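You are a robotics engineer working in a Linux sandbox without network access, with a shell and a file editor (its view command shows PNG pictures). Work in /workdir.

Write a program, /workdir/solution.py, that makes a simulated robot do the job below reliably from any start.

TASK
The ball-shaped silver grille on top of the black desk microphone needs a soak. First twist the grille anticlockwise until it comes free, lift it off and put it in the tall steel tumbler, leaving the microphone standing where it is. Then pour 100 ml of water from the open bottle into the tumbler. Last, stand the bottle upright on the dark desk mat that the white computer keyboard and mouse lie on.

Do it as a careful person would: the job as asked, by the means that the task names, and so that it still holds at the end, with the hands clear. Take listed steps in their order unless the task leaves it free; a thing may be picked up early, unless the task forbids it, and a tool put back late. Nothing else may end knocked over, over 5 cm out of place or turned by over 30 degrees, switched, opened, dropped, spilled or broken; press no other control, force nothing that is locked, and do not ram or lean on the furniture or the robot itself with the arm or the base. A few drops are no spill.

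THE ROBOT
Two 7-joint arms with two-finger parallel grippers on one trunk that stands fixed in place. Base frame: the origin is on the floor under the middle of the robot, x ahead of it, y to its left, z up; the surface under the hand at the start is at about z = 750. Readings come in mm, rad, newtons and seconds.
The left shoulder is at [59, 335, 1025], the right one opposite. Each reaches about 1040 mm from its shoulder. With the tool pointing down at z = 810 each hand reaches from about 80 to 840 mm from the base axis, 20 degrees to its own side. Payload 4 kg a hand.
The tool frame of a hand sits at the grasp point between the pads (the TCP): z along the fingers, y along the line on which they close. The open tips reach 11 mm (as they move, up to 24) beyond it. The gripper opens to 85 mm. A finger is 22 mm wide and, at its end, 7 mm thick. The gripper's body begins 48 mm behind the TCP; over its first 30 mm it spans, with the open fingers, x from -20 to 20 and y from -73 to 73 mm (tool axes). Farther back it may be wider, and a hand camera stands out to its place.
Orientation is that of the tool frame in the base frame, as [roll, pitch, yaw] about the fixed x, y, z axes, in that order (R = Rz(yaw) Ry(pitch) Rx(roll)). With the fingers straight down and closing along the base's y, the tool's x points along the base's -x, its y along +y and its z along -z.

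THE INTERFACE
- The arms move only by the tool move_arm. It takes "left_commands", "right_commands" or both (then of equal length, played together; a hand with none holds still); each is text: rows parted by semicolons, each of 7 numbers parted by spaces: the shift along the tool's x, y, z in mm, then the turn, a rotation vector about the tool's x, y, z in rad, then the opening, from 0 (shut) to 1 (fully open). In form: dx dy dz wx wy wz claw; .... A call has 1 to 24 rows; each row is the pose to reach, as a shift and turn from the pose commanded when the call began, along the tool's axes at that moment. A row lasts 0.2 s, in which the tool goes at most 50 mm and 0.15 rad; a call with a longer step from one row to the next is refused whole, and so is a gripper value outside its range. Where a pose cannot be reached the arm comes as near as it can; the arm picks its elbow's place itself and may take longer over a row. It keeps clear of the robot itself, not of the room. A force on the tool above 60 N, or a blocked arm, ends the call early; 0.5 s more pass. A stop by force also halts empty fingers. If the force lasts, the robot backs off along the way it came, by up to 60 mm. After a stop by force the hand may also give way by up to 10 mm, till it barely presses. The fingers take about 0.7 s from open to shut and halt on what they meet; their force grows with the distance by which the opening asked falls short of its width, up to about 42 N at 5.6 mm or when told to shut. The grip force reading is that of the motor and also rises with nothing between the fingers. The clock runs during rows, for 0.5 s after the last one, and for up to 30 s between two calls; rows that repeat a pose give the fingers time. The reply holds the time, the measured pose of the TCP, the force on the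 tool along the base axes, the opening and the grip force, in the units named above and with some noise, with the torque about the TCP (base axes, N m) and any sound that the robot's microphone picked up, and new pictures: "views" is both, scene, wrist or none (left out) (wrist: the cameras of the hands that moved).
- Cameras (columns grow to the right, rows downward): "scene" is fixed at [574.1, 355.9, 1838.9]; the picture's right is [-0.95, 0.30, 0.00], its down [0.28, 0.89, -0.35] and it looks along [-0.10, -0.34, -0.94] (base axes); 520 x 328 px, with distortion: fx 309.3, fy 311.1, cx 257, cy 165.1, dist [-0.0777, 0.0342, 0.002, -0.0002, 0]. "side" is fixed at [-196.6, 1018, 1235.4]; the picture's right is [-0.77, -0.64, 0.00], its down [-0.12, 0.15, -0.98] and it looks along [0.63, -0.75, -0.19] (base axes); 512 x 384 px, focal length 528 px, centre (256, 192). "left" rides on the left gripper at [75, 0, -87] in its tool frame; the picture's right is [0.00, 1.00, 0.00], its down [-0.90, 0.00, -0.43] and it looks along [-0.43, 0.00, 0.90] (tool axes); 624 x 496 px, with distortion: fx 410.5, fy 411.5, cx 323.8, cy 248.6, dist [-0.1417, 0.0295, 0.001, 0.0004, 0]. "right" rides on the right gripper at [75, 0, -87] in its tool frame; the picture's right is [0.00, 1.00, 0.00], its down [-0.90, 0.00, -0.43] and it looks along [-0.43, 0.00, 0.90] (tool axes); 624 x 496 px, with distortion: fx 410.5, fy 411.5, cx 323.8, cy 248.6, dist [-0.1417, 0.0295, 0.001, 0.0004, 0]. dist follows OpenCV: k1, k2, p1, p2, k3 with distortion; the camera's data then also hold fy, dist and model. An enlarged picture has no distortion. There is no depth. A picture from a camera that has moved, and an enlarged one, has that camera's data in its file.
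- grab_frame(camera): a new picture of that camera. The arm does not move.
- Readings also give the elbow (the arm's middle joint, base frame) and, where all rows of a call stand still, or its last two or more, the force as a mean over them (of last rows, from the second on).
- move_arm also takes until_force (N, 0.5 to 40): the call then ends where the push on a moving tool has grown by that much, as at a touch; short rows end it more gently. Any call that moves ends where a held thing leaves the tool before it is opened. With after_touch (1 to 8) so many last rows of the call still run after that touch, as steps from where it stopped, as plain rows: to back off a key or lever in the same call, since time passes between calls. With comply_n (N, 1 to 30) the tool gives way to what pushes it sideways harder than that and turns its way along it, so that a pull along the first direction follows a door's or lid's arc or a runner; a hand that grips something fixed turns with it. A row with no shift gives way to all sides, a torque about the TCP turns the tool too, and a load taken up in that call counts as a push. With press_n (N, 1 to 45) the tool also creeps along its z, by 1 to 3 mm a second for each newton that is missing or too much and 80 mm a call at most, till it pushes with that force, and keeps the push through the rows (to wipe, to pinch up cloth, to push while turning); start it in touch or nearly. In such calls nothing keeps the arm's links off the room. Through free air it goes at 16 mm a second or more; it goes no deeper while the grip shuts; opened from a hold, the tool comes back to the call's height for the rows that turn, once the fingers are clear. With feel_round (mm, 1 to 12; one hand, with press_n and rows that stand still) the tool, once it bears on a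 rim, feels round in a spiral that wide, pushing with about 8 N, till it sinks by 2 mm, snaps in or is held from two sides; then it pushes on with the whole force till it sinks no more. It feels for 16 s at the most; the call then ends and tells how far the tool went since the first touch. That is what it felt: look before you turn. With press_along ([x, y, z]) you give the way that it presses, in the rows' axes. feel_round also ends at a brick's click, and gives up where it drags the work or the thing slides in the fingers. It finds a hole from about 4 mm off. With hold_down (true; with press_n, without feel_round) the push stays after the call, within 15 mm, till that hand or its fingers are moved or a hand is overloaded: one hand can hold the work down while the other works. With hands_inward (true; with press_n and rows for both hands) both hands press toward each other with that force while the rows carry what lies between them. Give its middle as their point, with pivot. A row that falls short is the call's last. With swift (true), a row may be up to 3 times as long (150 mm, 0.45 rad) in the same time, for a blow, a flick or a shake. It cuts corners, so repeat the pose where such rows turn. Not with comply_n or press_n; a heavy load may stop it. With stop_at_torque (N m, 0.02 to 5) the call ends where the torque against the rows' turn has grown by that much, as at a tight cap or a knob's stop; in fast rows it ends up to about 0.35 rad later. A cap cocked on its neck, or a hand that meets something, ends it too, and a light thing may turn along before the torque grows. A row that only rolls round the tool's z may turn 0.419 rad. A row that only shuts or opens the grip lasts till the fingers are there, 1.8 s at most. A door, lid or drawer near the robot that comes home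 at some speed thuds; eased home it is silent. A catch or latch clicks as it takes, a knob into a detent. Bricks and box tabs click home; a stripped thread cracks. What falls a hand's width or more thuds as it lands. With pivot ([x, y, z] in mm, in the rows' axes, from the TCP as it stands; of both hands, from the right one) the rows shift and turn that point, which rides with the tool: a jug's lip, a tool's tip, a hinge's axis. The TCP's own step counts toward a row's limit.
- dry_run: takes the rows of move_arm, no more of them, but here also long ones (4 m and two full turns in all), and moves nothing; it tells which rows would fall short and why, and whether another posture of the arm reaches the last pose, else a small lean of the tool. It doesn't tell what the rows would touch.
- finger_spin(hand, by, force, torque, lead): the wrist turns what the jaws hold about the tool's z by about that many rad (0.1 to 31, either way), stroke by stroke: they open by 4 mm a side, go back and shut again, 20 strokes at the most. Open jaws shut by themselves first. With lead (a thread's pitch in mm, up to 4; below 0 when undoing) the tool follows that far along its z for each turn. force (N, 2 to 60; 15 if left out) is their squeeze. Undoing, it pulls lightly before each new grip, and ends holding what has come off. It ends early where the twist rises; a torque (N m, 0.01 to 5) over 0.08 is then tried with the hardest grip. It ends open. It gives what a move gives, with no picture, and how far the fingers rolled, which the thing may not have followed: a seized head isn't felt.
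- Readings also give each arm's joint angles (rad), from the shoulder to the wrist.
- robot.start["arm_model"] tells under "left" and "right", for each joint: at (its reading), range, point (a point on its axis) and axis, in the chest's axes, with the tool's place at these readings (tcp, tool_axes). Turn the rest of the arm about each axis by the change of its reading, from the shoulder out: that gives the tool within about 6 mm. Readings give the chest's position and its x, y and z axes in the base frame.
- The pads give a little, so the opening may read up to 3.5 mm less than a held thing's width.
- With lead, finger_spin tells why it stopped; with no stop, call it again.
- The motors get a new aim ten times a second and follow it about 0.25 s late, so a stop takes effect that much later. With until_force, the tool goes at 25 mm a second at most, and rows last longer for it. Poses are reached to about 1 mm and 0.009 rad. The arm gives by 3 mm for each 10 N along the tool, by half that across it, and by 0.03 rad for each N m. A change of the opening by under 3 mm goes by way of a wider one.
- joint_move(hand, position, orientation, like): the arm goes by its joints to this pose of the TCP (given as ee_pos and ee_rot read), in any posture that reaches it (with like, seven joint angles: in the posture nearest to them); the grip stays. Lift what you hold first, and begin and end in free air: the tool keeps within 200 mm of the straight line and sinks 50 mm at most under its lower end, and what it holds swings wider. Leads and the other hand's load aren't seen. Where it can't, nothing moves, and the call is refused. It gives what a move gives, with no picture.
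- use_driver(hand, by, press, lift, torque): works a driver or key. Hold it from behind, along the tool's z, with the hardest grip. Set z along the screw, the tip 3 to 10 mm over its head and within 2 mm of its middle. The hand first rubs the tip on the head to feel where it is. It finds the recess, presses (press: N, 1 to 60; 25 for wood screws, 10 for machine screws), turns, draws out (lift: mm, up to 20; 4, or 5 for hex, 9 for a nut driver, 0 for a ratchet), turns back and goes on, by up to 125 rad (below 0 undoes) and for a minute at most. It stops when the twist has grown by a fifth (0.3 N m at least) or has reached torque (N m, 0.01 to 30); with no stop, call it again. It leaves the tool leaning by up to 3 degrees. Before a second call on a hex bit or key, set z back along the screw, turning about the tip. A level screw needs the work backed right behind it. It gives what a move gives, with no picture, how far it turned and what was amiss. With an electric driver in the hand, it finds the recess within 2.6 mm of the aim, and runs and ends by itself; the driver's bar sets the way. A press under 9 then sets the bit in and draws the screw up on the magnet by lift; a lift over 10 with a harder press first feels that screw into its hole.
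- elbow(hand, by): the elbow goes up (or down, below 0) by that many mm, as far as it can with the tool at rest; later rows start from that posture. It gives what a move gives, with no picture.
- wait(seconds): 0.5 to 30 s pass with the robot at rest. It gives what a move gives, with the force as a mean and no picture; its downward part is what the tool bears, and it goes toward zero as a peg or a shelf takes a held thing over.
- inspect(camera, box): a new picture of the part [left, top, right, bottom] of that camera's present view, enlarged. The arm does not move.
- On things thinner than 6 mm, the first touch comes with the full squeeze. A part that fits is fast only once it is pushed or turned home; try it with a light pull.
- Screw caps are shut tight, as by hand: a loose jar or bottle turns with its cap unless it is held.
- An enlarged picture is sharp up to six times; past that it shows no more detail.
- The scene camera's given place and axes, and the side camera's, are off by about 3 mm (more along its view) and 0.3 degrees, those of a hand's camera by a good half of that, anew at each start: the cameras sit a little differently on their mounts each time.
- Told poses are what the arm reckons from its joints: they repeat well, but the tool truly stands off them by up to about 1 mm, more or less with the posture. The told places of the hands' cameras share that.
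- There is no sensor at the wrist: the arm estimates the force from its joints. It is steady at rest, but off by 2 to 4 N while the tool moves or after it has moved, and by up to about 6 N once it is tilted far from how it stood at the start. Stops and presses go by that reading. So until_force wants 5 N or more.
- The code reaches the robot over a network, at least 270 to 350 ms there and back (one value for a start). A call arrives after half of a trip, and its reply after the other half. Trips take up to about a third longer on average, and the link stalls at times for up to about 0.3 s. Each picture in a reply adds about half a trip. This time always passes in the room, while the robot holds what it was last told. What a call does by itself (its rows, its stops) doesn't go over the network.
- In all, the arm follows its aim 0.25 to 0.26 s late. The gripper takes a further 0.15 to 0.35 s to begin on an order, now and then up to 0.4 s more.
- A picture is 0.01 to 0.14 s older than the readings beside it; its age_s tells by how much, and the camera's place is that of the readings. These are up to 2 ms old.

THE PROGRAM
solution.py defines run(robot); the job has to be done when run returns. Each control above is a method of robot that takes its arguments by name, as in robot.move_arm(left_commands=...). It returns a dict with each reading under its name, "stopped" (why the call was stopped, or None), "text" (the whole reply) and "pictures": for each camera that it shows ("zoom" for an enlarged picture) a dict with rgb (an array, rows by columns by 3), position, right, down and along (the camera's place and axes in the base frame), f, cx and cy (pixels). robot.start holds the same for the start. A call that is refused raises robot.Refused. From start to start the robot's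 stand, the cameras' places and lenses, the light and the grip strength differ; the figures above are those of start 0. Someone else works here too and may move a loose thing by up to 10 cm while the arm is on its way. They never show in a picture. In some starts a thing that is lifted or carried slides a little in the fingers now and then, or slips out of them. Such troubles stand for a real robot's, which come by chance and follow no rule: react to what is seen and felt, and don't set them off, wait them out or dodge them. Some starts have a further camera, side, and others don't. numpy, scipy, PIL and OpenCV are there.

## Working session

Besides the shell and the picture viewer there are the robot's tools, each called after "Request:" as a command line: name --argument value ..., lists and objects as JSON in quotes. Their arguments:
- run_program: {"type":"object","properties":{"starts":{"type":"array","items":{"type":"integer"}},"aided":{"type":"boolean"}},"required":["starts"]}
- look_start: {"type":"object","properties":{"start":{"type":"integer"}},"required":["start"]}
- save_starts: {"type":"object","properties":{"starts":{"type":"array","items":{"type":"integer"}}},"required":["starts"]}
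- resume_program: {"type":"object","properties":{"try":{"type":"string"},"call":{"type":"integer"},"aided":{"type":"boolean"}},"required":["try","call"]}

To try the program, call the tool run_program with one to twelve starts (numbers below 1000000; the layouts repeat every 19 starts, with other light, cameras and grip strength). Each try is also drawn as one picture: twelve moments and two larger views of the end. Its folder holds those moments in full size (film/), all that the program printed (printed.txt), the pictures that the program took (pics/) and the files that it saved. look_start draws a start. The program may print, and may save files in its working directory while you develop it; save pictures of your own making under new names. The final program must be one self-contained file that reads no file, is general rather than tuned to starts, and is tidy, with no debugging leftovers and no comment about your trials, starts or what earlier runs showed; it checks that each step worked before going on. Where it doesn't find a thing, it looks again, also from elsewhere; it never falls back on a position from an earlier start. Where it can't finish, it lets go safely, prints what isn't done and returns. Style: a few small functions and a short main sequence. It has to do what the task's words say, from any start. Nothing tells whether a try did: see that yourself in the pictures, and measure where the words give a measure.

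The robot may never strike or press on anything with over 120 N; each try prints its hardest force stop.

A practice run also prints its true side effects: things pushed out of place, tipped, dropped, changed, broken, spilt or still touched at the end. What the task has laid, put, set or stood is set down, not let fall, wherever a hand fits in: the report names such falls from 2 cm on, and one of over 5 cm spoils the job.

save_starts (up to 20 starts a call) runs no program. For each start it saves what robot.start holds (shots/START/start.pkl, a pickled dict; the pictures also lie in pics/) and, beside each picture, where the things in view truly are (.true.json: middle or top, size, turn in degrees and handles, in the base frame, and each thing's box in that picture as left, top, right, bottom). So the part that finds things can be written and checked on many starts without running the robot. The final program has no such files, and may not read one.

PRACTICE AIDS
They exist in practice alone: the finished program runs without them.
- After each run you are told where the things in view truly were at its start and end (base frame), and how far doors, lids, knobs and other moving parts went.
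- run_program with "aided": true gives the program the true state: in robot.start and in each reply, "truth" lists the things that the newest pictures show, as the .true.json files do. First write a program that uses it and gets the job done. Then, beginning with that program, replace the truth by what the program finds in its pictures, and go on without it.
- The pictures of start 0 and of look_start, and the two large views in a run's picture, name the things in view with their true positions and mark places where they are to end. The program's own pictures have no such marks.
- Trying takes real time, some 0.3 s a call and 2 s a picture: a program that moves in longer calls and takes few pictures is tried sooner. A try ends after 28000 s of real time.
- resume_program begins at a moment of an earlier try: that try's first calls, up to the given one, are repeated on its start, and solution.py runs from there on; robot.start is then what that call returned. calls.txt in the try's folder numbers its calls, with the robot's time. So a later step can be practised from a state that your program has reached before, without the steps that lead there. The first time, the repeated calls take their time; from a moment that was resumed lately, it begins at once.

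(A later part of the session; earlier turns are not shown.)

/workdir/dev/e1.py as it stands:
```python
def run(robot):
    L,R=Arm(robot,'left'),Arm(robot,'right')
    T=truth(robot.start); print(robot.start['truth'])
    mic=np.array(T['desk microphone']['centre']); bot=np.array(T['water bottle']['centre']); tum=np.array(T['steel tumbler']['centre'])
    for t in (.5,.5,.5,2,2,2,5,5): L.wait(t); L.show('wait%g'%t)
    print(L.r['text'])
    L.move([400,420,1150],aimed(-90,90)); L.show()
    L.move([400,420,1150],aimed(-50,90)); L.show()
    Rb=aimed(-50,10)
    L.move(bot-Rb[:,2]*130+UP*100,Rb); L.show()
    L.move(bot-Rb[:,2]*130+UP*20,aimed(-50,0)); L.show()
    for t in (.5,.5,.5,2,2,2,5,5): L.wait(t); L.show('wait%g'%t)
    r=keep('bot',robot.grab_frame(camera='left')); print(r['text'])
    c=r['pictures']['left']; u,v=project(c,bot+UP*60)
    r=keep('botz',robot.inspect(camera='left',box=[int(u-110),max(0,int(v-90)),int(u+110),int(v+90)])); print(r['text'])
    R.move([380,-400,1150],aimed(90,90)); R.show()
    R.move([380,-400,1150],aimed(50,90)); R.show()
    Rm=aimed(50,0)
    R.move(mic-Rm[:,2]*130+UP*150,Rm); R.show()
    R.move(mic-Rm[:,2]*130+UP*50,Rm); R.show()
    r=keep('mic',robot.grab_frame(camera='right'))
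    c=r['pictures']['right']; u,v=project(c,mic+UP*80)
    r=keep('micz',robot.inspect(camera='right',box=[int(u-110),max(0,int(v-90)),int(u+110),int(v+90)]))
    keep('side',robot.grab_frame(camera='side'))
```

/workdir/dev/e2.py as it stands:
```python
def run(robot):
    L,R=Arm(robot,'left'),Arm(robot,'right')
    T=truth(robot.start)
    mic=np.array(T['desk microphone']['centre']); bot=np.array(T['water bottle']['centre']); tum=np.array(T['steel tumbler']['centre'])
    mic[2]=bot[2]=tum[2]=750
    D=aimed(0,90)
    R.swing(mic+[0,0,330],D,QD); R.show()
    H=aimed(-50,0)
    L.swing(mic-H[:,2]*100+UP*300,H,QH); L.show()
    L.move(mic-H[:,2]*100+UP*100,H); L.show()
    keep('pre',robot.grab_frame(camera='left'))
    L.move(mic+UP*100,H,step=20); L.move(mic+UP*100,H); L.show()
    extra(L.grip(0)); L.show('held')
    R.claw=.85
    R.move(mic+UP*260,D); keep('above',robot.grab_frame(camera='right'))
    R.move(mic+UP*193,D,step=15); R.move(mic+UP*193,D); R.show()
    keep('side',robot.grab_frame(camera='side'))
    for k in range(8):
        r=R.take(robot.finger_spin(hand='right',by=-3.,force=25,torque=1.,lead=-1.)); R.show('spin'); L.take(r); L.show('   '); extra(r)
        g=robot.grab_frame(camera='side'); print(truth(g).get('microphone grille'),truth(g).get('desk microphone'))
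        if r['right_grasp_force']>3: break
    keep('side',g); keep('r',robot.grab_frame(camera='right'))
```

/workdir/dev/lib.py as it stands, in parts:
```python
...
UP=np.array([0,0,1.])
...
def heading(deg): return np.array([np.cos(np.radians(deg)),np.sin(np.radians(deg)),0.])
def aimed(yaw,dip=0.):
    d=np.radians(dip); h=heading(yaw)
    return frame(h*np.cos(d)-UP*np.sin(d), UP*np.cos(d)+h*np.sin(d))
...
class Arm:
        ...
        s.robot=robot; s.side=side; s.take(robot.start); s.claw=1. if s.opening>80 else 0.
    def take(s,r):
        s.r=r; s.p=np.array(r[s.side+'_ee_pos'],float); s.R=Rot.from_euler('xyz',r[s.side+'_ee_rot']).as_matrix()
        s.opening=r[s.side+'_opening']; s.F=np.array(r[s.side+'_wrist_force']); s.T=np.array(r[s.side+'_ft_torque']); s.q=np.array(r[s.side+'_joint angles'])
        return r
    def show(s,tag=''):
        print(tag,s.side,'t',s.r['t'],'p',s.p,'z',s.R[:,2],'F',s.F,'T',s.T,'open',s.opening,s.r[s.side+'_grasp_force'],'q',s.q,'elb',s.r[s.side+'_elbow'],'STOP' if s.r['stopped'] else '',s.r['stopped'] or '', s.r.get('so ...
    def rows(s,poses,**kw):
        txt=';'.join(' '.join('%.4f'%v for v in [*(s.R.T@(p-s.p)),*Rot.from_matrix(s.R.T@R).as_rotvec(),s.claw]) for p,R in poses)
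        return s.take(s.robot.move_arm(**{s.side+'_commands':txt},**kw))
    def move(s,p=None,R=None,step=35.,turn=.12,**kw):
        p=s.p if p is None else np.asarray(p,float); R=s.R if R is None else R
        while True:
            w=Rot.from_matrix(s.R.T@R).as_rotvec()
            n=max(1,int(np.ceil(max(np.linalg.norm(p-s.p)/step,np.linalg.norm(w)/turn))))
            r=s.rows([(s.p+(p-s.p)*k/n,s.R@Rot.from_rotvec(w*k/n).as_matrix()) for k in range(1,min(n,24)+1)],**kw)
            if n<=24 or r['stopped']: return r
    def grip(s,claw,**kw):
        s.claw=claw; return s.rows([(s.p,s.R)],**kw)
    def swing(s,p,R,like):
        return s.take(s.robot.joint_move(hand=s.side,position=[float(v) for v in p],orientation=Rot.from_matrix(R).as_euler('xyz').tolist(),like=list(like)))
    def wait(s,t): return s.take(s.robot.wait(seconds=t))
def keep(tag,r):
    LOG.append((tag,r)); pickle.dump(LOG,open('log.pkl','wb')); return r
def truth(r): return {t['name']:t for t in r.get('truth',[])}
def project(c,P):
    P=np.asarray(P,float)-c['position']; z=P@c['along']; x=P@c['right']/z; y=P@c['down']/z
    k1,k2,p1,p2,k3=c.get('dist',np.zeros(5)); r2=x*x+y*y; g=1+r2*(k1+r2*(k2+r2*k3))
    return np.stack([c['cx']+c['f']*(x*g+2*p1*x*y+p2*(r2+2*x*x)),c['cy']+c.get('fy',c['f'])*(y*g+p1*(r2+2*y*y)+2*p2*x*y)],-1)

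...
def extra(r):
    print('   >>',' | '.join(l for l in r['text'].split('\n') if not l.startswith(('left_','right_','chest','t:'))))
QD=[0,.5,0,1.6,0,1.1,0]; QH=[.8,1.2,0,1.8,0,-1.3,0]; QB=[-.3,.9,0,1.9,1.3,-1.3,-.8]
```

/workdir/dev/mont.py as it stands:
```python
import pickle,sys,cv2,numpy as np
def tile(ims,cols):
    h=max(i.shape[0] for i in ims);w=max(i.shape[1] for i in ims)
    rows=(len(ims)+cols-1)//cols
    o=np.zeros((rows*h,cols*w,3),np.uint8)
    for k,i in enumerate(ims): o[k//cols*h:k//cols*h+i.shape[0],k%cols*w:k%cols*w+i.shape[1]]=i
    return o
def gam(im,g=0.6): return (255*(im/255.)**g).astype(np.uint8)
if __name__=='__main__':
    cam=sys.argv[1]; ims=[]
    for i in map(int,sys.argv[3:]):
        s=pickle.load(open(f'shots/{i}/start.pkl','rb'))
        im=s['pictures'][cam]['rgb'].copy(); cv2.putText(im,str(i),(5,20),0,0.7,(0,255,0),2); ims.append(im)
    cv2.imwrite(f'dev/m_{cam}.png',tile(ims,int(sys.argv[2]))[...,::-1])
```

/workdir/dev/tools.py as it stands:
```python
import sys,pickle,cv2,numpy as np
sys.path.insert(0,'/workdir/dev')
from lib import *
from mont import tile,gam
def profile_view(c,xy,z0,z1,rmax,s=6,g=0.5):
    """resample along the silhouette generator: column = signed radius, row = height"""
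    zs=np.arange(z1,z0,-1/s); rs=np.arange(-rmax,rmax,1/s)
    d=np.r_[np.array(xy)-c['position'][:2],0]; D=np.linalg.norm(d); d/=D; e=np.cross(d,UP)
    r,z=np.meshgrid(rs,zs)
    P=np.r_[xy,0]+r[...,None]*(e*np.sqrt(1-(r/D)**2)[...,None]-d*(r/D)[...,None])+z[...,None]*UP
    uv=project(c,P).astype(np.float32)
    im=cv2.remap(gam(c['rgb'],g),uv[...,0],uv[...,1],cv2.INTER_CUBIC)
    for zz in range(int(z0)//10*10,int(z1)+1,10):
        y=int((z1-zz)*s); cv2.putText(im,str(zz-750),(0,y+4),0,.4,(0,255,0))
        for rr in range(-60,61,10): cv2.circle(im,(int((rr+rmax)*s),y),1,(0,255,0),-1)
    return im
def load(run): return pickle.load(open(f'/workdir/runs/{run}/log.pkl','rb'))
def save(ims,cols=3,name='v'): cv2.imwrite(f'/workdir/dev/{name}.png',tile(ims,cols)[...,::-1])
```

```bash
cd /workdir; cat >> dev/lib.py <<'E'
def head(p,reach=450,hand=305):
    d=np.array(p[:2])-[60,330]; D=np.linalg.norm(d)
    return np.degrees(np.arctan2(d[1],d[0])-np.arccos(np.clip((D*D+hand*hand-reach*reach)/(2*D*hand),-1,1)))
E
cat > dev/e3.py <<'E'
def run(robot):
    L,R=Arm(robot,'left'),Arm(robot,'right')
    mic=np.array([520,-280,750.]); bot=np.array([520,100,750.]); tum=np.array([550,-50,750.])
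    R.move(R.p+UP*45,step=15); R.show()
    L.grip(1); L.move(L.p-L.R[:,2]*100); keep('l',robot.grab_frame(camera='left')); L.move(L.p+UP*250); L.show()
    H=aimed(head(bot),0)
    L.swing(bot-H[:,2]*100+UP*330,H,QB); L.show()
    R.move(None,aimed(-90,90)); R.show()
    R.move(tum+UP*240,aimed(0,90)); R.show()
    keep('r',robot.grab_frame(camera='right'))
    R.move(tum+UP*200,aimed(0,90)); R.move(tum+UP*195,aimed(0,90)); R.show()
    r=R.move(tum+UP*100,aimed(0,90),step=4,until_force=6); R.show(); extra(r)
    g=keep('r',robot.grab_frame(camera='right')); print(truth(g).get('microphone grille'),truth(g).get('steel tumbler'))
    c=robot.grab_frame(camera='side')['pictures']['side']; u,v=project(c,tum+UP*170)
    keep('s',robot.inspect(camera='side',box=[int(u-60),int(v-60),int(u+60),int(v+60)]))
    R.move(R.p+UP*5); 
    r=R.grip(.66); R.show(); extra(r); extra(R.wait(1))
    R.move(tum+UP*250); R.show()
    R.move(tum+UP*250-[75,0,0]); R.show()
    g=keep('r',robot.grab_frame(camera='right')); print(truth(g).get('microphone grille'),truth(g).get('steel tumbler'))
E
cat dev/lib.py dev/e3.py > solution.py
cat > dev/show.py <<'E'
from tools import *
ims=[]
sel=sys.argv[2:]
for i,(t,r) in enumerate(load(sys.argv[1])):
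    if sel and str(i) not in sel and t not in sel: continue
    for k,c in r['pictures'].items():
        im=gam(c['rgb']); cv2.putText(im,f'{i} {t}',(5,20),0,.6,(0,255,0),2); ims.append(im)
save(ims)
E
```

```text
(no output)
```

Request:
resume_program --try "004_start4" --call 19 --aided true

```text
start 4: the program did not end by itself; ended at 22717 s after 21436 calls; force stops 0; side effects: microphone/cap is still touched; picture: runs/005_start4/film.png
truly, at the start (base frame, mm): desk microphone middle [520.0, -280.0, 840.0], turned -90.0 degrees; water bottle middle [520.0, 100.0, 856.0], turned -90.0 degrees; steel tumbler middle [550.0, -50.0, 830.0], turned -90.0 degrees; desk mat middle [816.0, 205.0, 751.0], turned -91.0 degrees; microphone grille middle [520.0, -280.0, 939.0], turned -90.0 degrees; microphone plug middle [400.0, -200.0, 759.0], turned 0.0 degrees; lid middle [450.0, 200.0, 756.0], turned -90.0 degrees; microphone lead middle [523.0, -341.0, 768.0]
truly, at the end (base frame, mm): desk microphone middle [521.0, -279.0, 840.0], turned -91.0 degrees; water bottle middle [520.0, 100.0, 856.0], turned -90.0 degrees; steel tumbler middle [550.0, -50.0, 830.0], turned -90.0 degrees; desk mat middle [816.0, 205.0, 751.0], turned -91.0 degrees; microphone grille middle [358.0, -100.0, 858.0], turned 148.0 degrees; microphone plug middle [400.0, -200.0, 759.0], turned 0.0 degrees; microphone lead middle [523.0, -340.0, 768.0]; lid middle [450.0, 200.0, 756.0], turned -90.0 degrees
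 right t 98.2 p [ 521.2 -280.1  997.1] z [-0.006 -0.007 -1.   ] F [0.8 0.3 0. ] T [-0.23 -0.08  0.  ] open 50.4 42.4 q [-0.576  0.782 -1.347  1.464  0.763  1.499  3.004] elb [300.0, -498.0, 1328.0]   
 left t 104.6 p [ 455.3 -203.1 1100.4] z [ 0.642 -0.767  0.   ] F [5.4 1.9 0.6] T [-0.1   0.3  -0.88] open 85.2 0.0 q [ 0.73   0.579 -0.344  2.136 -0.162 -1.148  0.257] elb [234.1, 181.9, 1377.9]   
 left t 111.5 p [ 514.9  200.1 1079.5] z [ 0.052 -0.999  0.   ] F [2.8 1.1 1.8] T [ 0.28  0.23 -0.27] open 85.2 0.1 q [-0.461  0.757 -0.112  1.751  1.88  -1.705 -0.632] elb [316.1, 462.9, 1331.0]   
 right t 113.4 p [ 519.9 -279.4  996.7] z [ 0.004 -0.004 -1.   ] F [0.6 0.2 0.2] T [-0.19  0.05  0.03] open 50.4 43.0 q [-0.489  1.265 -2.042  1.484  1.276  2.049  3.061] elb [405.9, -531.1, 1157.1]   
 right t 114.5 p [ 519.8 -278.2  996.8] z [ 0.004 -0.004 -1.   ] F [0.2 0.7 0.2] T [-0.15 -0.11 -0.1 ] open 50.4 42.4 q [-0.487  1.264 -2.04   1.484  1.276  2.047  3.06 ] elb [406.0, -530.1, 1157.1]   
 right t 117.1 p [ 516.8 -273.4  994.2] z [ 0.004 -0.004 -1.   ] F [ 0.3 -1.  -0.9] T [ 0.11  0.01 -0.19] open 50.4 43.2 q [-0.48   1.265 -2.039  1.497  1.272  2.042  3.065] elb [408.0, -528.0, 1157.0]
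```

```bash
cd /workdir; python3 - <<'E'
s=open('dev/lib.py').read()
s=s.replace("        while True:\n","        for _ in range(5):\n").replace("            if n<=24 or r['stopped']: return r\n","            if n<=24 or r['stopped']: break\n        if not r['stopped'] and np.linalg.norm(p-s.p)>15: s.show('SHORT'); raise RuntimeError('short')\n        return r\n")
open('dev/lib.py','w').write(s)
s=open('dev/e3.py').read()
s=s.replace("R.move(None,aimed(-90,90)); R.show()","R.move(R.p+UP*50); R.swing(R.p,aimed(0,90),QD); R.show()")
open('dev/e3.py','w').write(s)
E
cat dev/lib.py dev/e3.py > solution.py
```

```text
(no output)
```

Request:
resume_program --try "004_start4" --call 19 --aided true

```text
start 4: the program ran to its end; ended at 140 s after 22 calls; force stops 0; side effects: none; picture: runs/006_start4/film.png
truly, at the start (base frame, mm): desk microphone middle [520.0, -280.0, 840.0], turned -90.0 degrees; water bottle middle [520.0, 100.0, 856.0], turned -90.0 degrees; steel tumbler middle [550.0, -50.0, 830.0], turned -90.0 degrees; desk mat middle [816.0, 205.0, 751.0], turned -91.0 degrees; microphone grille middle [520.0, -280.0, 939.0], turned -90.0 degrees; microphone plug middle [400.0, -200.0, 759.0], turned 0.0 degrees; lid middle [450.0, 200.0, 756.0], turned -90.0 degrees; microphone lead middle [523.0, -341.0, 768.0]
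truly, at the end (base frame, mm): desk microphone middle [521.0, -279.0, 840.0], turned -91.0 degrees; water bottle middle [520.0, 100.0, 856.0], turned -90.0 degrees; steel tumbler middle [550.0, -50.0, 830.0], turned -90.0 degrees; desk mat middle [816.0, 205.0, 751.0], turned -91.0 degrees; microphone grille middle [548.0, -55.0, 776.0], turned -165.0 degrees; microphone plug middle [400.0, -200.0, 759.0], turned 0.0 degrees; lid middle [450.0, 200.0, 756.0], turned -90.0 degrees; microphone lead middle [523.0, -340.0, 768.0]
truly, parts that move: number pad comma key slides from 0 (shut) to 2 (open) mm: -0 at the start, -0 to -0 on the way, -0 at the end; number pad point key slides from 0 (shut) to 2 (open) mm: -0 at the start, -0 to -0 on the way, -0 at the end; number pad zero key slides from 0 (shut) to 2 (open) mm: -0 at the start, -0 to -0 on the way, -0 at the end; number pad ok key slides from 0 (shut) to 2 (open) mm: -0 at the start, -0 to -0 on the way, -0 at the end; number pad three key slides from 0 (shut) to 2 (open) mm: -0 at the start, -0 to -0 on the way, -0 at the end; arrow right key slides from 0 (shut) to 2 (open) mm: -0 at the start, -0 to -0 on the way, -0 at the end; number pad two key slides from 0 (shut) to 2 (open) mm: -0 at the start, -0 to -0 on the way, -0 at the end
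62.9, 1331.0]   
 right t 122.9 p [ 520.9 -279.7 1047.3] z [ 0.003  0.004 -1.   ] F [ 1.3 -1.  -1.3] T [-0.12  0.21 -0.17] open 50.4 42.4 q [ 0.086  0.375 -0.026  1.386  0.007  1.377 -0.105] elb [214.0, -322.1, 1416.1]   
 right t 125.1 p [551.5 -50.9 988.6] z [-0.004 -0.004 -1.   ] F [ 0.9  0.1 -0.9] T [-0.08 -0.1   0.03] open 50.4 41.9 q [ 0.485  0.661 -0.061  1.1    0.04   1.386 -0.546] elb [291.1, -213.9, 1357.0]   
 right t 127.9 p [549.8 -49.3 945.3] z [ 0.005  0.    -1.   ] F [ 0.3 -1.3  0. ] T [ 0.09 -0.21 -0.12] open 50.4 42.6 q [ 0.487  0.682 -0.063  1.204  0.045  1.251 -0.545] elb [297.1, -211.0, 1351.9]   
 right t 130.2 p [550.6 -50.6 925.3] z [ 0.005 -0.002 -1.   ] F [0.4 0.3 1.5] T [-0.28  0.29 -0.16] open 50.4 42.5 q [ 0.485  0.698 -0.061  1.239  0.045  1.201 -0.545] elb [302.1, -209.0, 1347.1] STOP stopped in row 7 (right hand): the force on the tool changed by as much as was asked; the commanded pose now lies on the row's line, as far along as the tool got 
   >> right joints allow a turn about the tool's z of: [3.142, -4.189] | stopped in row 7 (right hand): the force on the tool changed by as much as was asked; the commanded pose now lies on the row's line, as far along as the tool got
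{'name': 'microphone grille', 'centre': [551.0, -50.0, 920.0], 'size': [51.0, 51.0, 45.0], 'yaw': -150.0, 'tilt': 1, 'foot_top_z': [897.0, 943.0]} {'name': 'steel tumbler', 'centre': [550.0, -50.0, 830.0], 'size': [74.0, 72.0, 160.0], 'yaw': -90.0, 'tilt': 0, 'foot_top_z': [750.0, 910.0]}
 right t 134.6 p [549.7 -49.7 930.4] z [ 0.005  0.001 -1.   ] F [0.8 0.3 1.6] T [-0.21  0.1  -0.04] open 56.4 0.1 q [ 0.487  0.693 -0.061  1.234  0.045  1.211 -0.545] elb [299.9, -208.9, 1349.1]   
   >> right joints allow a turn about the tool's z of: [3.142, -4.189] | heard: thud
   >> 
 right t 137.7 p [ 549.8  -50.5 1000.1] z [ 0.007  0.    -1.   ] F [ 0.8 -0.7 -2.4] T [-0.1  -0.02 -0.09] open 56.4 0.0 q [ 0.487  0.644 -0.061  1.094  0.04   1.398 -0.538] elb [286.0, -216.2, 1361.0]   
 right t 139.2 p [ 475.4  -50.3 1000.4] z [ 0.009  0.001 -1.   ] F [1.1 0.5 1.5] T [-0.32  0.06 -0.27] open 56.4 0.1 q [ 0.546  0.489 -0.075  1.363  0.042  1.283 -0.62 ] elb [231.2, -232.2, 1397.2]   
{'name': 'microphone grille', 'centre': [548.0, -55.0, 776.0], 'size': [51.0, 51.0, 45.0], 'yaw': -165.0, 'tilt': 0, 'foot_top_z': [754.0, 799.0]} {'name': 'steel tumbler', 'centre': [550.0, -50.0, 830.0], 'size': [74.0, 72.0, 160.0], 'yaw': -90.0, 'tilt': 0, 'foot_top_z': [750.0, 910.0]}
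```

```bash
cd /workdir; python3 dev/show.py 006_start4; tail -2 runs/006_start4/calls.txt
sed -i "s/^    def take(s,r):/    calls=0\n    def take(s,r):\n        Arm.calls+=1; assert Arm.calls<300/" dev/lib.py
cat > dev/vol.py <<'E'
import numpy as np
def held(tilt,r0=30.7,lip=10.8,prof=None):
    z=np.arange(1.25,213,.5); r=np.interp(z,[1,8,136,145,188,213],[r0-5,r0,r0,r0-2,12.3,lip])
    t=np.radians(tilt); 
    s=np.clip((lip-(213-z)/np.tan(t))/r,-1,1)
    return (r*r*(np.arccos(s)-s*np.sqrt(1-s*s))).sum()*.5/1000
if __name__=='__main__':
    print(np.pi*30.7**2*136/1000)
    for a in range(60,90,2): print(a,round(held(a)))
E
python3 dev/vol.py
cat > dev/e4.py <<'E'
def run(robot):
    L,R=Arm(robot,'left'),Arm(robot,'right'); R.claw=1
    mic=np.array([520,-280,750.]); bot=np.array([520,100,750.]); tum=np.array([550,-50,750.])
    R.move([400,-330,1100]); 
    R.swing([400,-150,950],aimed(65,10),[-.3,.9,0,1.9,1.3,-1.3,-.8]); R.show()
    H=aimed(head(bot),0)
    L.move(bot-H[:,2]*100+UP*115,H); L.show()
    keep('pre',robot.grab_frame(camera='left'))
    L.move(bot+UP*115,H,step=20); L.move(bot+UP*115,H); L.show()
    keep('in',robot.grab_frame(camera='left'))
    extra(L.grip(0)); L.show()
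    L.move(bot+UP*150,H,step=15); L.show()
    g=keep('up',robot.grab_frame(camera='left')); print(truth(g).get('water bottle'))
    h=head(tum); ax=-heading(h); fw=np.cross(ax,UP)
    def pose(a):
        Q=Rot.from_rotvec(ax*np.radians(a)).as_matrix()
        lip=tum+UP*np.interp(a,[0,45,70],[235,205,180])+fw*np.interp(a,[0,45,70],[-85,-30,-10])
        return lip-Q@(UP*98+fw*11),Q@aimed(h,0)
    p,Q=pose(0)
    L.move([p[0],100,p[2]],Q,step=20); L.move(p,Q,step=20); L.show()
    keep('a0',robot.grab_frame(camera='left')); keep('a0',robot.grab_frame(camera='right'))
    for top in (72,76,78,80,82):
        L.rows([pose(a) for a in np.linspace(0,66,15)[1:]])
        extra(L.rows([pose(a) for a in np.linspace(66,top,12)[1:]])); L.rows([pose(top)]); 
        g=keep(f't{top}',robot.grab_frame(camera='right')); print(truth(g).get('water bottle'))
        extra(L.wait(5)); L.show(); print('tilt',np.degrees(np.arccos(L.R[2,0])))
        L.rows([pose(a) for a in np.linspace(top,0,18)[1:]]); L.wait(1)
        g=keep(f'a{top}',robot.grab_frame(camera='left')); print(truth(g).get('water bottle')); keep(f'a{top}',robot.grab_frame(camera='right'))
E
cat dev/lib.py dev/e4.py > solution.py
```

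```text
40 139.2 s move_arm
41 139.5 s grab_frame
402.6850737711308
60 481
62 479
64 474
66 469
68 462
70 454
72 443
74 429
76 411
78 385
80 351
82 310
84 265
86 220
88 174
```

View /workdir/dev/v.png

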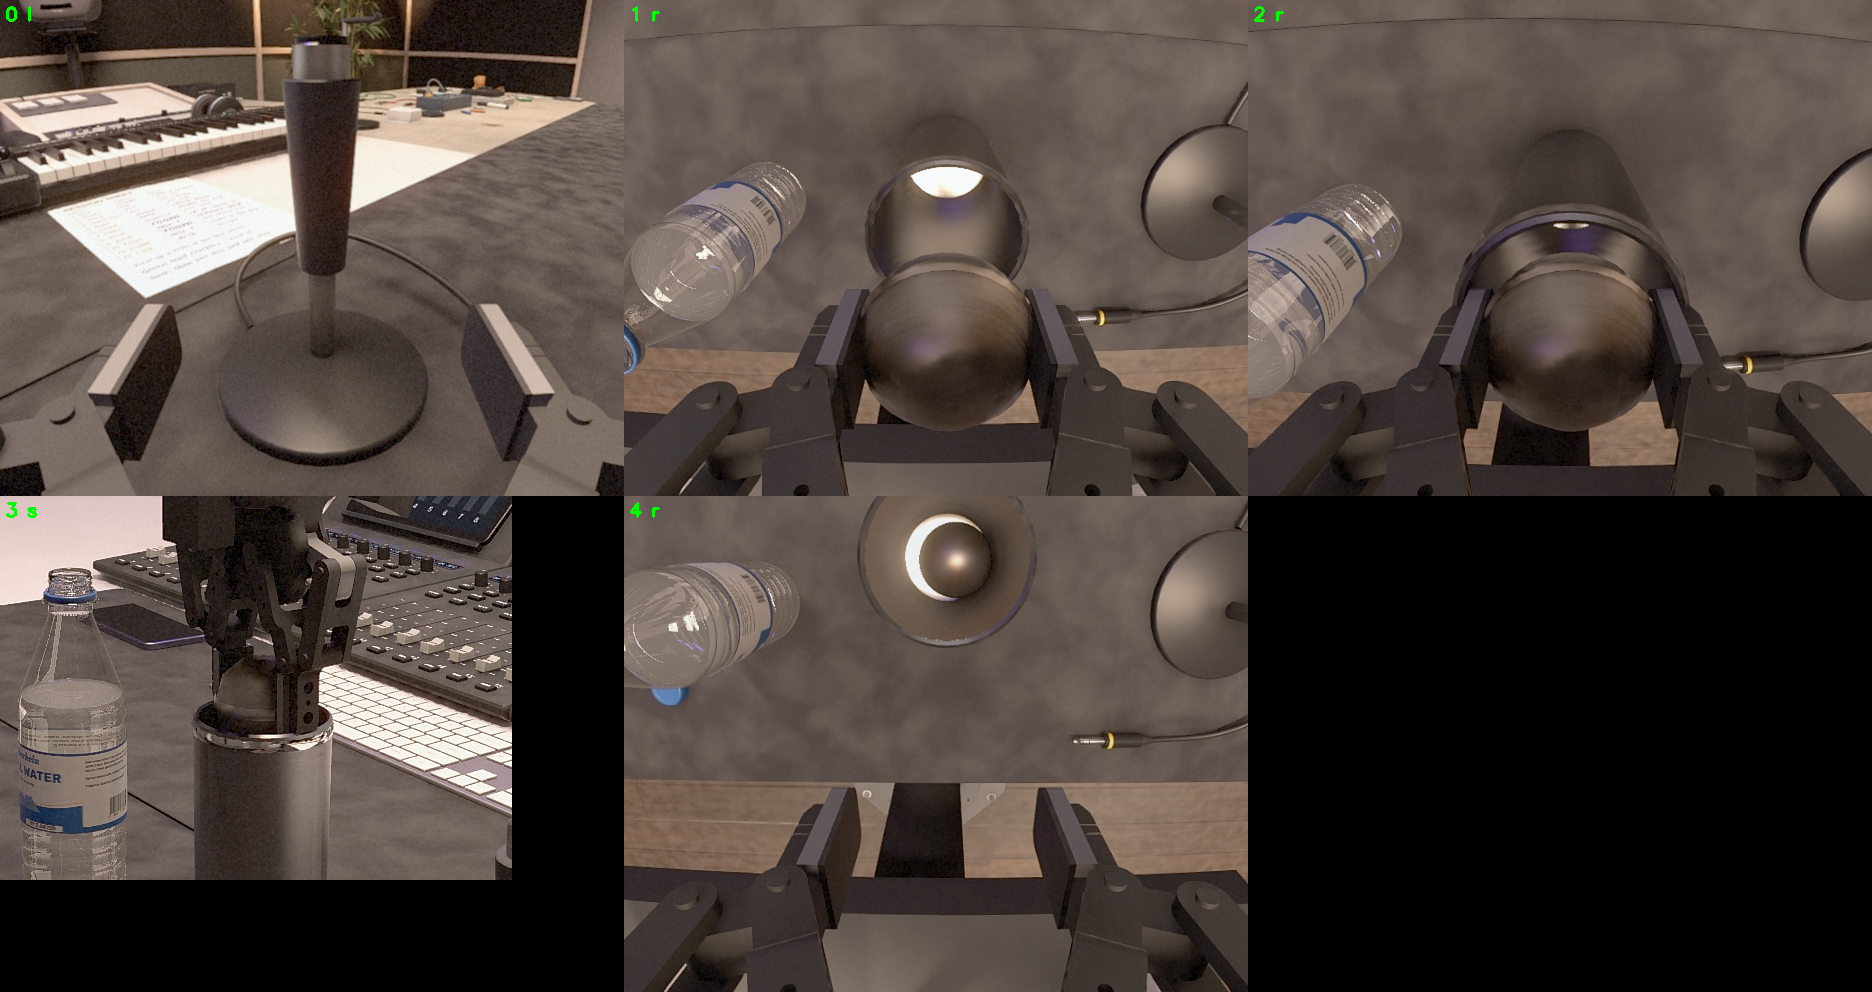

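```bash
cd /workdir; sed -i 's/\[400,-150,950\],aimed(65,10)/[440,-220,970],aimed(85,0)/; s/(72,76,78,80,82)/(76,79,81,83,85)/' dev/e4.py; cat dev/lib.py dev/e4.py > solution.py
```

```text
(no output)
```

Request:
resume_program --try "006_start4" --call 41 --aided true

```text
start 4: the program ran to its end; ended at 277 s after 59 calls; force stops 0; side effects: microphone was pushed out of place; microphone is still touched; water is still touched; picture: runs/007_start4/film.png
truly, at the start (base frame, mm): desk microphone middle [520.0, -280.0, 840.0], turned -90.0 degrees; water bottle middle [520.0, 100.0, 856.0], turned -90.0 degrees; steel tumbler middle [550.0, -50.0, 830.0], turned -90.0 degrees; desk mat middle [816.0, 205.0, 751.0], turned -91.0 degrees; microphone grille middle [520.0, -280.0, 939.0], turned -90.0 degrees; microphone plug middle [400.0, -200.0, 759.0], turned 0.0 degrees; lid middle [450.0, 200.0, 756.0], turned -90.0 degrees; microphone lead middle [523.0, -341.0, 768.0]
truly, at the end (base frame, mm): desk microphone middle [442.0, -300.0, 841.0], turned -67.0 degrees; water bottle middle [456.0, -65.0, 877.0], turned -84.0 degrees; steel tumbler middle [550.0, -50.0, 830.0], turned -90.0 degrees; desk mat middle [816.0, 205.0, 751.0], turned -91.0 degrees; microphone grille middle [548.0, -55.0, 777.0], turned -165.0 degrees; microphone plug middle [401.0, -200.0, 759.0], turned -15.0 degrees; microphone lead middle [480.0, -331.0, 770.0]; lid middle [450.0, 200.0, 756.0], turned -90.0 degrees; number pad comma key middle [858.0, 23.0, 759.0], slid to -0.0 (shut 0.0, open 2.0); number pad point key middle [858.0, 42.0, 759.0], slid to -0.0 (shut 0.0, open 2.0); computer mouse middle [887.0, -60.0, 767.0], turned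 -112.0 degrees; number pad zero key middle [858.0, 70.0, 759.0], slid to -0.0 (shut 0.0, open 2.0); number pad ok key middle [876.0, 23.0, 760.0], slid to -0.0 (shut 0.0, open 2.0)
truly, parts that move: number pad comma key slides from 0 (shut) to 2 (open) mm: -0 at the start, -0 to -0 on the way, -0 at the end; number pad point key slides from 0 (shut) to 2 (open) mm: -0 at the start, -0 to -0 on the way, -0 at the end; number pad zero key slides from 0 (shut) to 2 (open) mm: -0 at the start, -0 to -0 on the way, -0 at the end; number pad ok key slides from 0 (shut) to 2 (open) mm: -0 at the start, -0 to -0 on the way, -0 at the end; number pad three key slides from 0 (shut) to 2 (open) mm: -0 at the start, -0 to -0 on the way, -0 at the end; arrow right key slides from 0 (shut) to 2 (open) mm: -0 at the start, -0 to -0 on the way, -0 at the end; number pad two key slides from 0 (shut) to 2 (open) mm: -0 at the start, -0 to -0 on the way, -0 at the end; menu key slides from 0 (shut) to 2 (open) mm: -0 at the start, -0 to -0 on the way, -0 at the end
76.01982979880792
{'name': 'water bottle', 'centre': [455.0, -66.0, 878.0], 'size': [64.0, 64.0, 213.0], 'yaw': -84.0, 'tilt': 1, 'foot_top_z': [771.0, 985.0]}
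   >> left joints allow a turn about the tool's z of: [4.538, -4.887]
{'name': 'water bottle', 'centre': [434.0, -69.0, 920.0], 'size': [64.0, 64.0, 213.0], 'yaw': -82.0, 'tilt': 79, 'foot_top_z': [868.0, 973.0]}
   >> 
 left t 205.3 p [442.9 -66.2 922.1] z [ 0.158 -0.987 -0.007] F [ 2.9  0.6 -1.6] T [ 0.25  0.19 -0.5 ] open 60.0 41.9 q [-0.168  1.178 -0.586  2.138  1.237 -1.077 -1.124] elb [441.0, 401.0, 1188.9]   
tilt 79.11380189251436
{'name': 'water bottle', 'centre': [455.0, -66.0, 878.0], 'size': [64.0, 64.0, 213.0], 'yaw': -84.0, 'tilt': 1, 'foot_top_z': [771.0, 985.0]}
   >> left joints allow a turn about the tool's z of: [4.712, -4.712]
{'name': 'water bottle', 'centre': [433.0, -68.0, 924.0], 'size': [64.0, 64.0, 213.0], 'yaw': -82.0, 'tilt': 81, 'foot_top_z': [875.0, 974.0]}
   >> 
 left t 226.6 p [442.  -66.2 925.7] z [ 0.151 -0.989  0.002] F [ 3.   1.1 -1. ] T [ 0.37  0.17 -0.43] open 60.0 41.8 q [-0.182  1.182 -0.604  2.135  1.251 -1.063 -1.164] elb [440.0, 406.2, 1188.0]   
tilt 81.00456261644608
{'name': 'water bottle', 'centre': [456.0, -66.0, 878.0], 'size': [64.0, 64.0, 213.0], 'yaw': -84.0, 'tilt': 1, 'foot_top_z': [770.0, 985.0]}
   >> left joints allow a turn about the tool's z of: [4.538, -4.712]
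{'name': 'water bottle', 'centre': [433.0, -69.0, 928.0], 'size': [64.0, 64.0, 213.0], 'yaw': -82.0, 'tilt': 83, 'foot_top_z': [883.0, 974.0]}
   >> 
 left t 248.0 p [442.2 -67.  929.3] z [ 0.155 -0.988 -0.003] F [ 1.8  1.9 -0.1] T [ 0.38  0.26 -0.39] open 60.0 42.4 q [-0.171  1.162 -0.597  2.143  1.234 -1.072 -1.204] elb [437.9, 401.9, 1195.1]   
tilt 83.12450645843013
{'name': 'water bottle', 'centre': [456.0, -66.0, 877.0], 'size': [64.0, 64.0, 213.0], 'yaw': -84.0, 'tilt': 1, 'foot_top_z': [771.0, 984.0]}
   >> left joints allow a turn about the tool's z of: [4.538, -4.712]
{'name': 'water bottle', 'centre': [433.0, -69.0, 932.0], 'size': [64.0, 64.0, 213.0], 'yaw': -82.0, 'tilt': 85, 'foot_top_z': [890.0, 974.0]}
   >> 
 left t 269.5 p [442.3 -67.1 932.7] z [ 0.151 -0.988  0.002] F [ 2.3  0.8 -0.1] T [ 0.33  0.23 -0.3 ] open 60.0 41.6 q [-0.176  1.159 -0.604  2.142  1.241 -1.066 -1.25 ] elb [436.9, 404.1, 1197.1]   
tilt 85.07256296187492
{'name': 'water bottle', 'centre': [456.0, -65.0, 877.0], 'size': [64.0, 64.0, 213.0], 'yaw': -84.0, 'tilt': 1, 'foot_top_z': [770.0, 984.0]}
```

```bash
cd /workdir; cut -c1-260 runs/007_start4/printed.txt | head -24
```

```text
 right t 153.4 p [ 442.4 -215.4  980.5] z [ 0.065  0.997 -0.046] F [ 7.   4.2 23.9] T [-2.05 -0.04  0.46] open 85.2 0.1 q [-0.461  0.869  0.047  1.984  1.983 -1.676 -0.225] elb [346.1, -477.9, 1295.9]   
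 left t 155.7 p [514.1 200.3 864.5] z [ 0.054 -0.999 -0.   ] F [2.8 0.4 2.3] T [ 0.31  0.31 -0.41] open 85.2 0.2 q [-0.449  1.225 -0.089  1.669  1.944 -1.583 -0.262] elb [414.0, 506.9, 1168.1]   
 left t 159.3 p [520.8 100.7 865.3] z [ 0.054 -0.999 -0.   ] F [1.5 1.3 1.4] T [ 0.22  0.3  -0.27] open 85.2 0.1 q [-0.291  1.218 -0.164  1.745  1.778 -1.45  -0.208] elb [436.1, 449.0, 1171.0]   
   >> left joints allow a turn about the tool's z of: [4.189, -2.793]
 left t 162.0 p [520.3 100.6 865.5] z [ 0.052 -0.999  0.001] F [0.8 1.6 4.5] T [ 0.24  0.38 -0.29] open 60.0 41.5 q [-0.293  1.222 -0.168  1.742  1.78  -1.454 -0.206] elb [437.0, 449.0, 1169.1]   
 left t 163.5 p [520.3  99.9 899.1] z [ 0.051 -0.999  0.   ] F [ 4.6  0.8 -1.5] T [ 0.21  0.24 -0.74] open 60.0 41.9 q [-0.297  1.141 -0.176  1.78   1.775 -1.454 -0.251] elb [423.9, 447.0, 1201.0]   
{'name': 'water bottle', 'centre': [521.0, 99.0, 890.0], 'size': [64.0, 64.0, 213.0], 'yaw': -90.0, 'tilt': 0, 'foot_top_z': [784.0, 997.0]}
 left t 168.5 p [456.1 -65.1 887.4] z [ 0.155 -0.988 -0.002] F [ 3.8  3.3 -1.4] T [ 0.45  0.42 -0.62] open 60.0 41.9 q [-0.031  1.197 -0.372  2.065  1.258 -1.262  0.188] elb [449.9, 348.0, 1181.1]   
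   >> left joints allow a turn about the tool's z of: [4.363, -4.887]
{'name': 'water bottle', 'centre': [435.0, -69.0, 914.0], 'size': [64.0, 64.0, 213.0], 'yaw': -82.0, 'tilt': 76, 'foot_top_z': [856.0, 972.0]}
   >> 
 left t 183.6 p [443.7 -66.2 916.3] z [ 0.155 -0.988 -0.003] F [ 1.3  1.5 -0.6] T [ 0.54  0.17 -0.16] open 60.0 42.0 q [-0.162  1.192 -0.574  2.126  1.25  -1.087 -1.072] elb [443.0, 398.9, 1184.0]   
tilt 76.01982979880792
{'name': 'water bottle', 'centre': [455.0, -66.0, 878.0], 'size': [64.0, 64.0, 213.0], 'yaw': -84.0, 'tilt': 1, 'foot_top_z': [771.0, 985.0]}
   >> left joints allow a turn about the tool's z of: [4.538, -4.887]
{'name': 'water bottle', 'centre': [434.0, -69.0, 920.0], 'size': [64.0, 64.0, 213.0], 'yaw': -82.0, 'tilt': 79, 'foot_top_z': [868.0, 973.0]}
   >> 
 left t 205.3 p [442.9 -66.2 922.1] z [ 0.158 -0.987 -0.007] F [ 2.9  0.6 -1.6] T [ 0.25  0.19 -0.5 ] open 60.0 41.9 q [-0.168  1.178 -0.586  2.138  1.237 -1.077 -1.124] elb [441.0, 401.0, 1188.9]   
tilt 79.11380189251436
{'name': 'water bottle', 'centre': [455.0, -66.0, 878.0], 'size': [64.0, 64.0, 213.0], 'yaw': -84.0, 'tilt': 1, 'foot_top_z': [771.0, 985.0]}
   >> left joints allow a turn about the tool's z of: [4.712, -4.712]
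{'name': 'water bottle', 'centre': [433.0, -68.0, 924.0], 'size': [64.0, 64.0, 213.0], 'yaw': -82.0, 'tilt': 81, 'foot_top_z': [875.0, 974.0]}
   >> 
 left t 226.6 p [442.  -66.2 925.7] z [ 0.151 -0.989  0.002] F [ 3.   1.1 -1. ] T [ 0.37  0.17 -0.43] open 60.0 41.8 q [-0.182  1.182 -0.604  2.135  1.251 -1.063 -1.164] elb [440.0, 406.2, 1188.0]   
```

```bash
cd /workdir; stat -c '%y %n' dev/e1.py runs/002*/film.png runs/003*/film.png dev/e2.py runs/004*/film.png runs/005*/film.png dev/e3.py runs/006*/film.png dev/e4.py runs/007*/film.png runs/00* | cut -c12-19,36-; python3 - <<'E'
import sys; sys.path.insert(0,'dev')
from tools import *
ims=[]
for i,(t,r) in enumerate(load('007_start4')):
    for k,c in r['pictures'].items():
        if (k=='left' and t not in('pre','in','a76')) or (k=='right' and t in ('t81','a81','a83')):
            im=gam(c['rgb']); cv2.putText(im,f'{i} {t}',(5,20),0,.6,(0,255,0),2); ims.append(im)
save(ims)
E
```

```text
13:18:52 dev/e1.py
00:00:00 runs/002_start0/film.png
00:00:00 runs/003_start4/film.png
13:24:39 dev/e2.py
00:00:00 runs/004_start4/film.png
00:00:00 runs/005_start4/film.png
21:37:42 dev/e3.py
00:00:00 runs/006_start4/film.png
21:49:08 dev/e4.py
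00:00:00 runs/007_start4/film.png
13:20:55 runs/002_start0
13:23:32 runs/003_start4
13:27:16 runs/004_start4
21:36:14 runs/005_start4
21:44:07 runs/006_start4
22:10:58 runs/007_start4
```

View /workdir/dev/v.png

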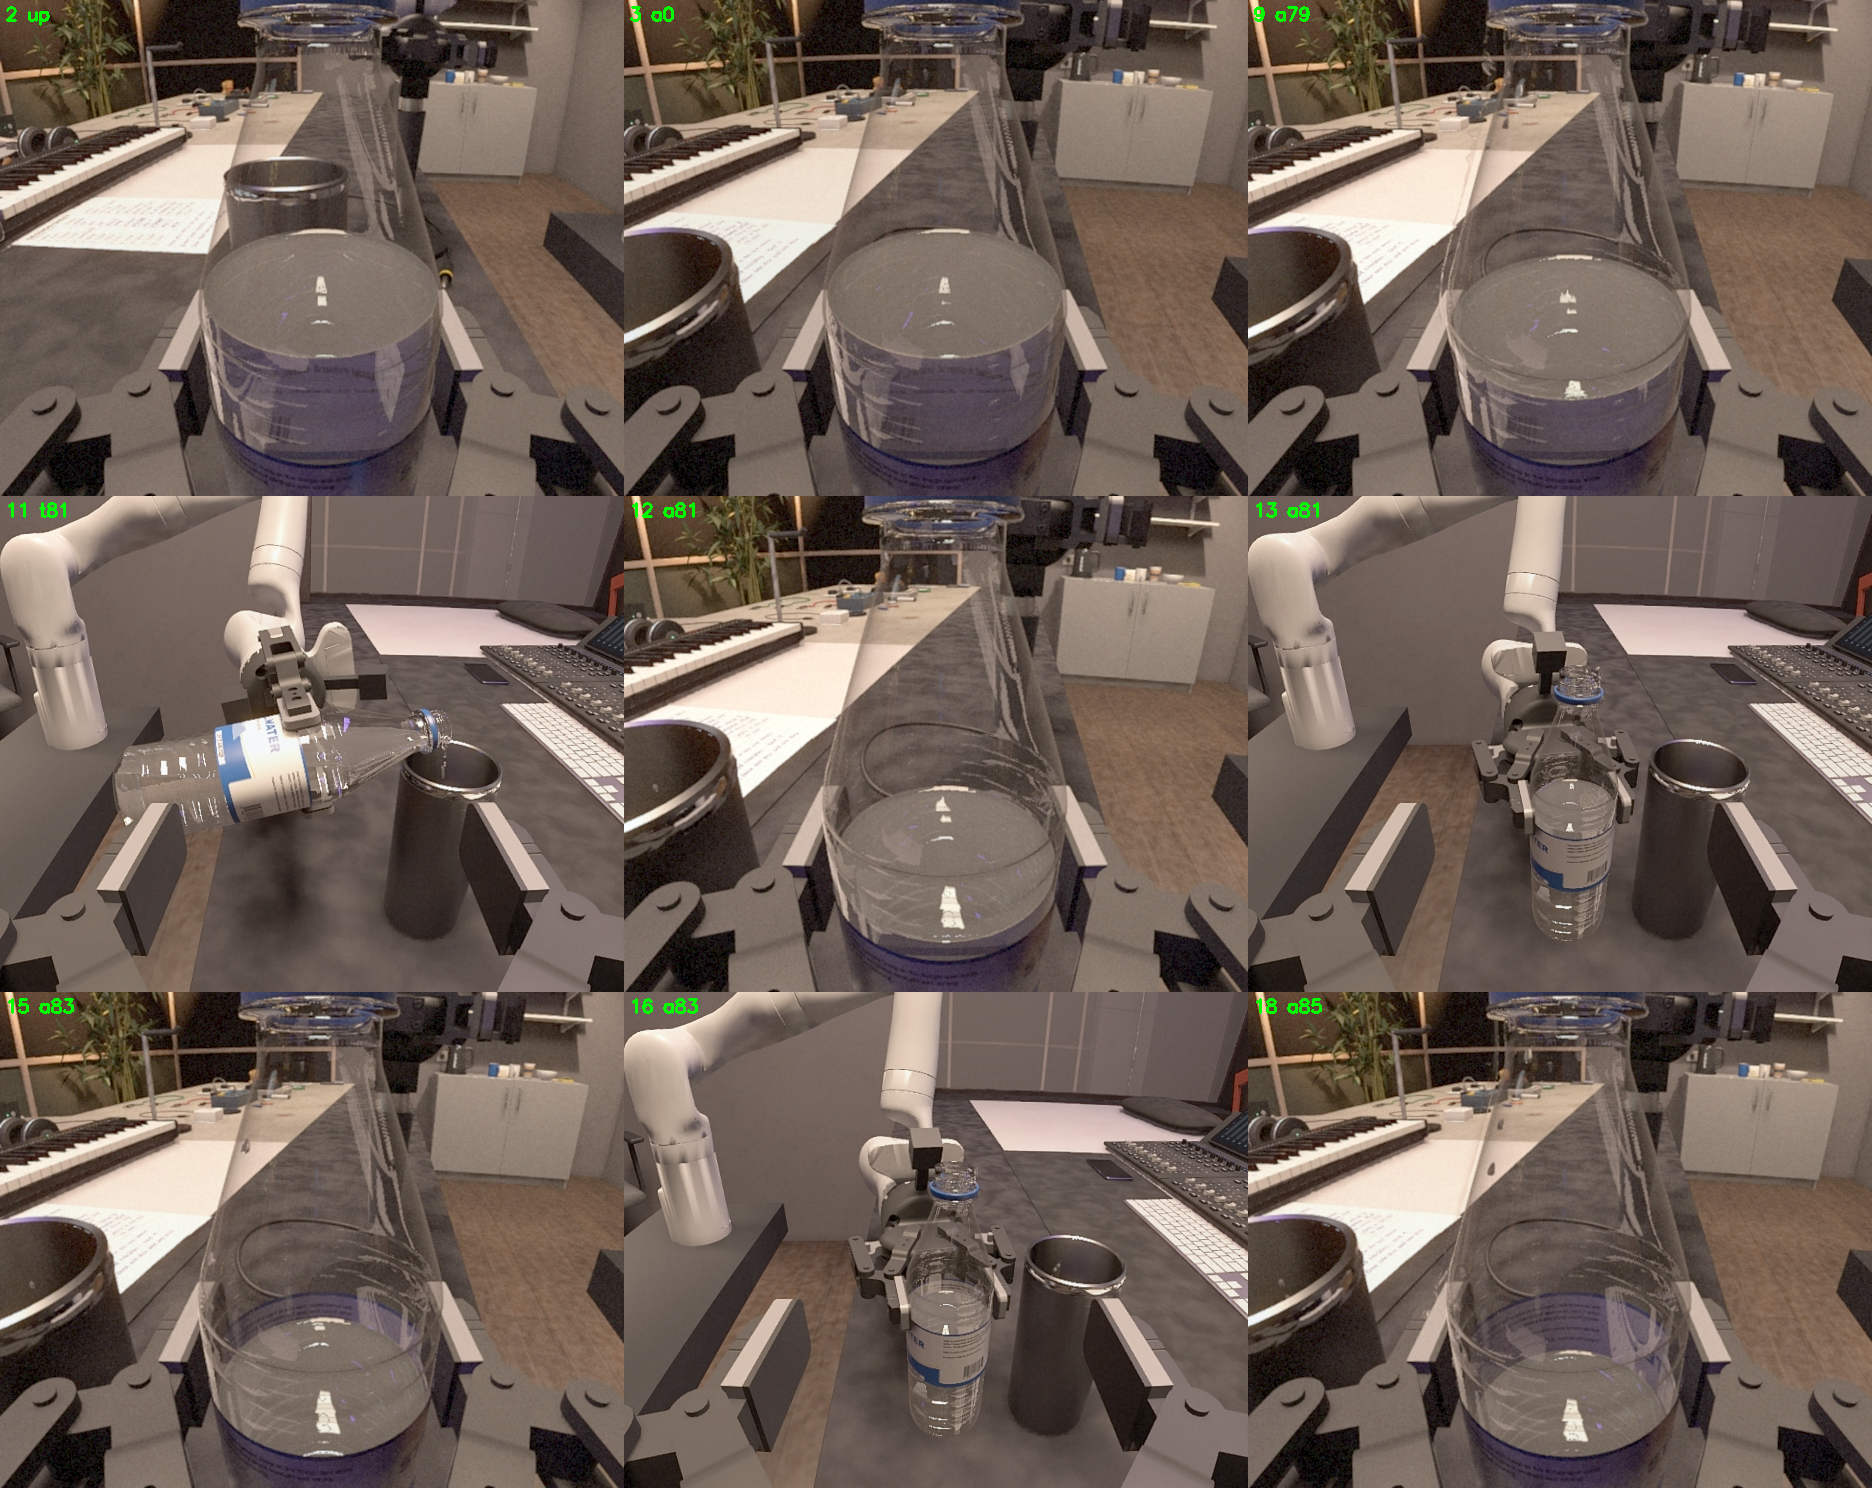

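```bash
cd /workdir; cat > dev/lv.py <<'E'
from tools import *
def pose(r,side='left'): return np.array(r[side+'_ee_pos']),Rot.from_euler('xyz',r[side+'_ee_rot']).as_matrix()
def unroll(c,p,R,a0,rad=30.7,s=6,span=70,grip=116):
    z=np.arange(150,80,-1/s); a=np.radians(a0+np.arange(-span,span,.5))
    A,Z=np.meshgrid(a,z)
    P=np.stack([Z-grip,rad*np.sin(A),rad*np.cos(A)],-1)@R.T+p
    uv=project(c,P).astype(np.float32)
    im=cv2.remap(gam(np.clip(c['rgb']*2.,0,255)),uv[...,0],uv[...,1],cv2.INTER_LINEAR)
    for zz in range(85,150,5):
        y=int((150-zz)*s); cv2.putText(im,str(zz),(0,y+4),0,.4,(0,255,0)); cv2.line(im,(100,y),(106,y),(0,255,0))
    return im
if __name__=='__main__':
  far=[];near=[]
  for t,r in load('007_start4'):
    if 'left' in r['pictures'] and t not in ('pre','in'):
        c=r['pictures']['left']; p,R=pose(r)
        far.append(unroll(c,p,R,0)); near.append(unroll(c,p,R,180))
  save(far+near,7)
E
python3 dev/lv.py
```

```text
Traceback (most recent call last):
  File "/workdir/dev/lv.py", line 16, in <module>
    c=r['pictures']['left']; p,R=pose(r)
                                 ~~~~^^^
  File "/workdir/dev/lv.py", line 2, in pose
    def pose(r,side='left'): return np.array(r[side+'_ee_pos']),Rot.from_euler('xyz',r[side+'_ee_rot']).as_matrix()
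                                             ~^^^^^^^^^^^^^^^^
KeyError: 'left_ee_pos'
```

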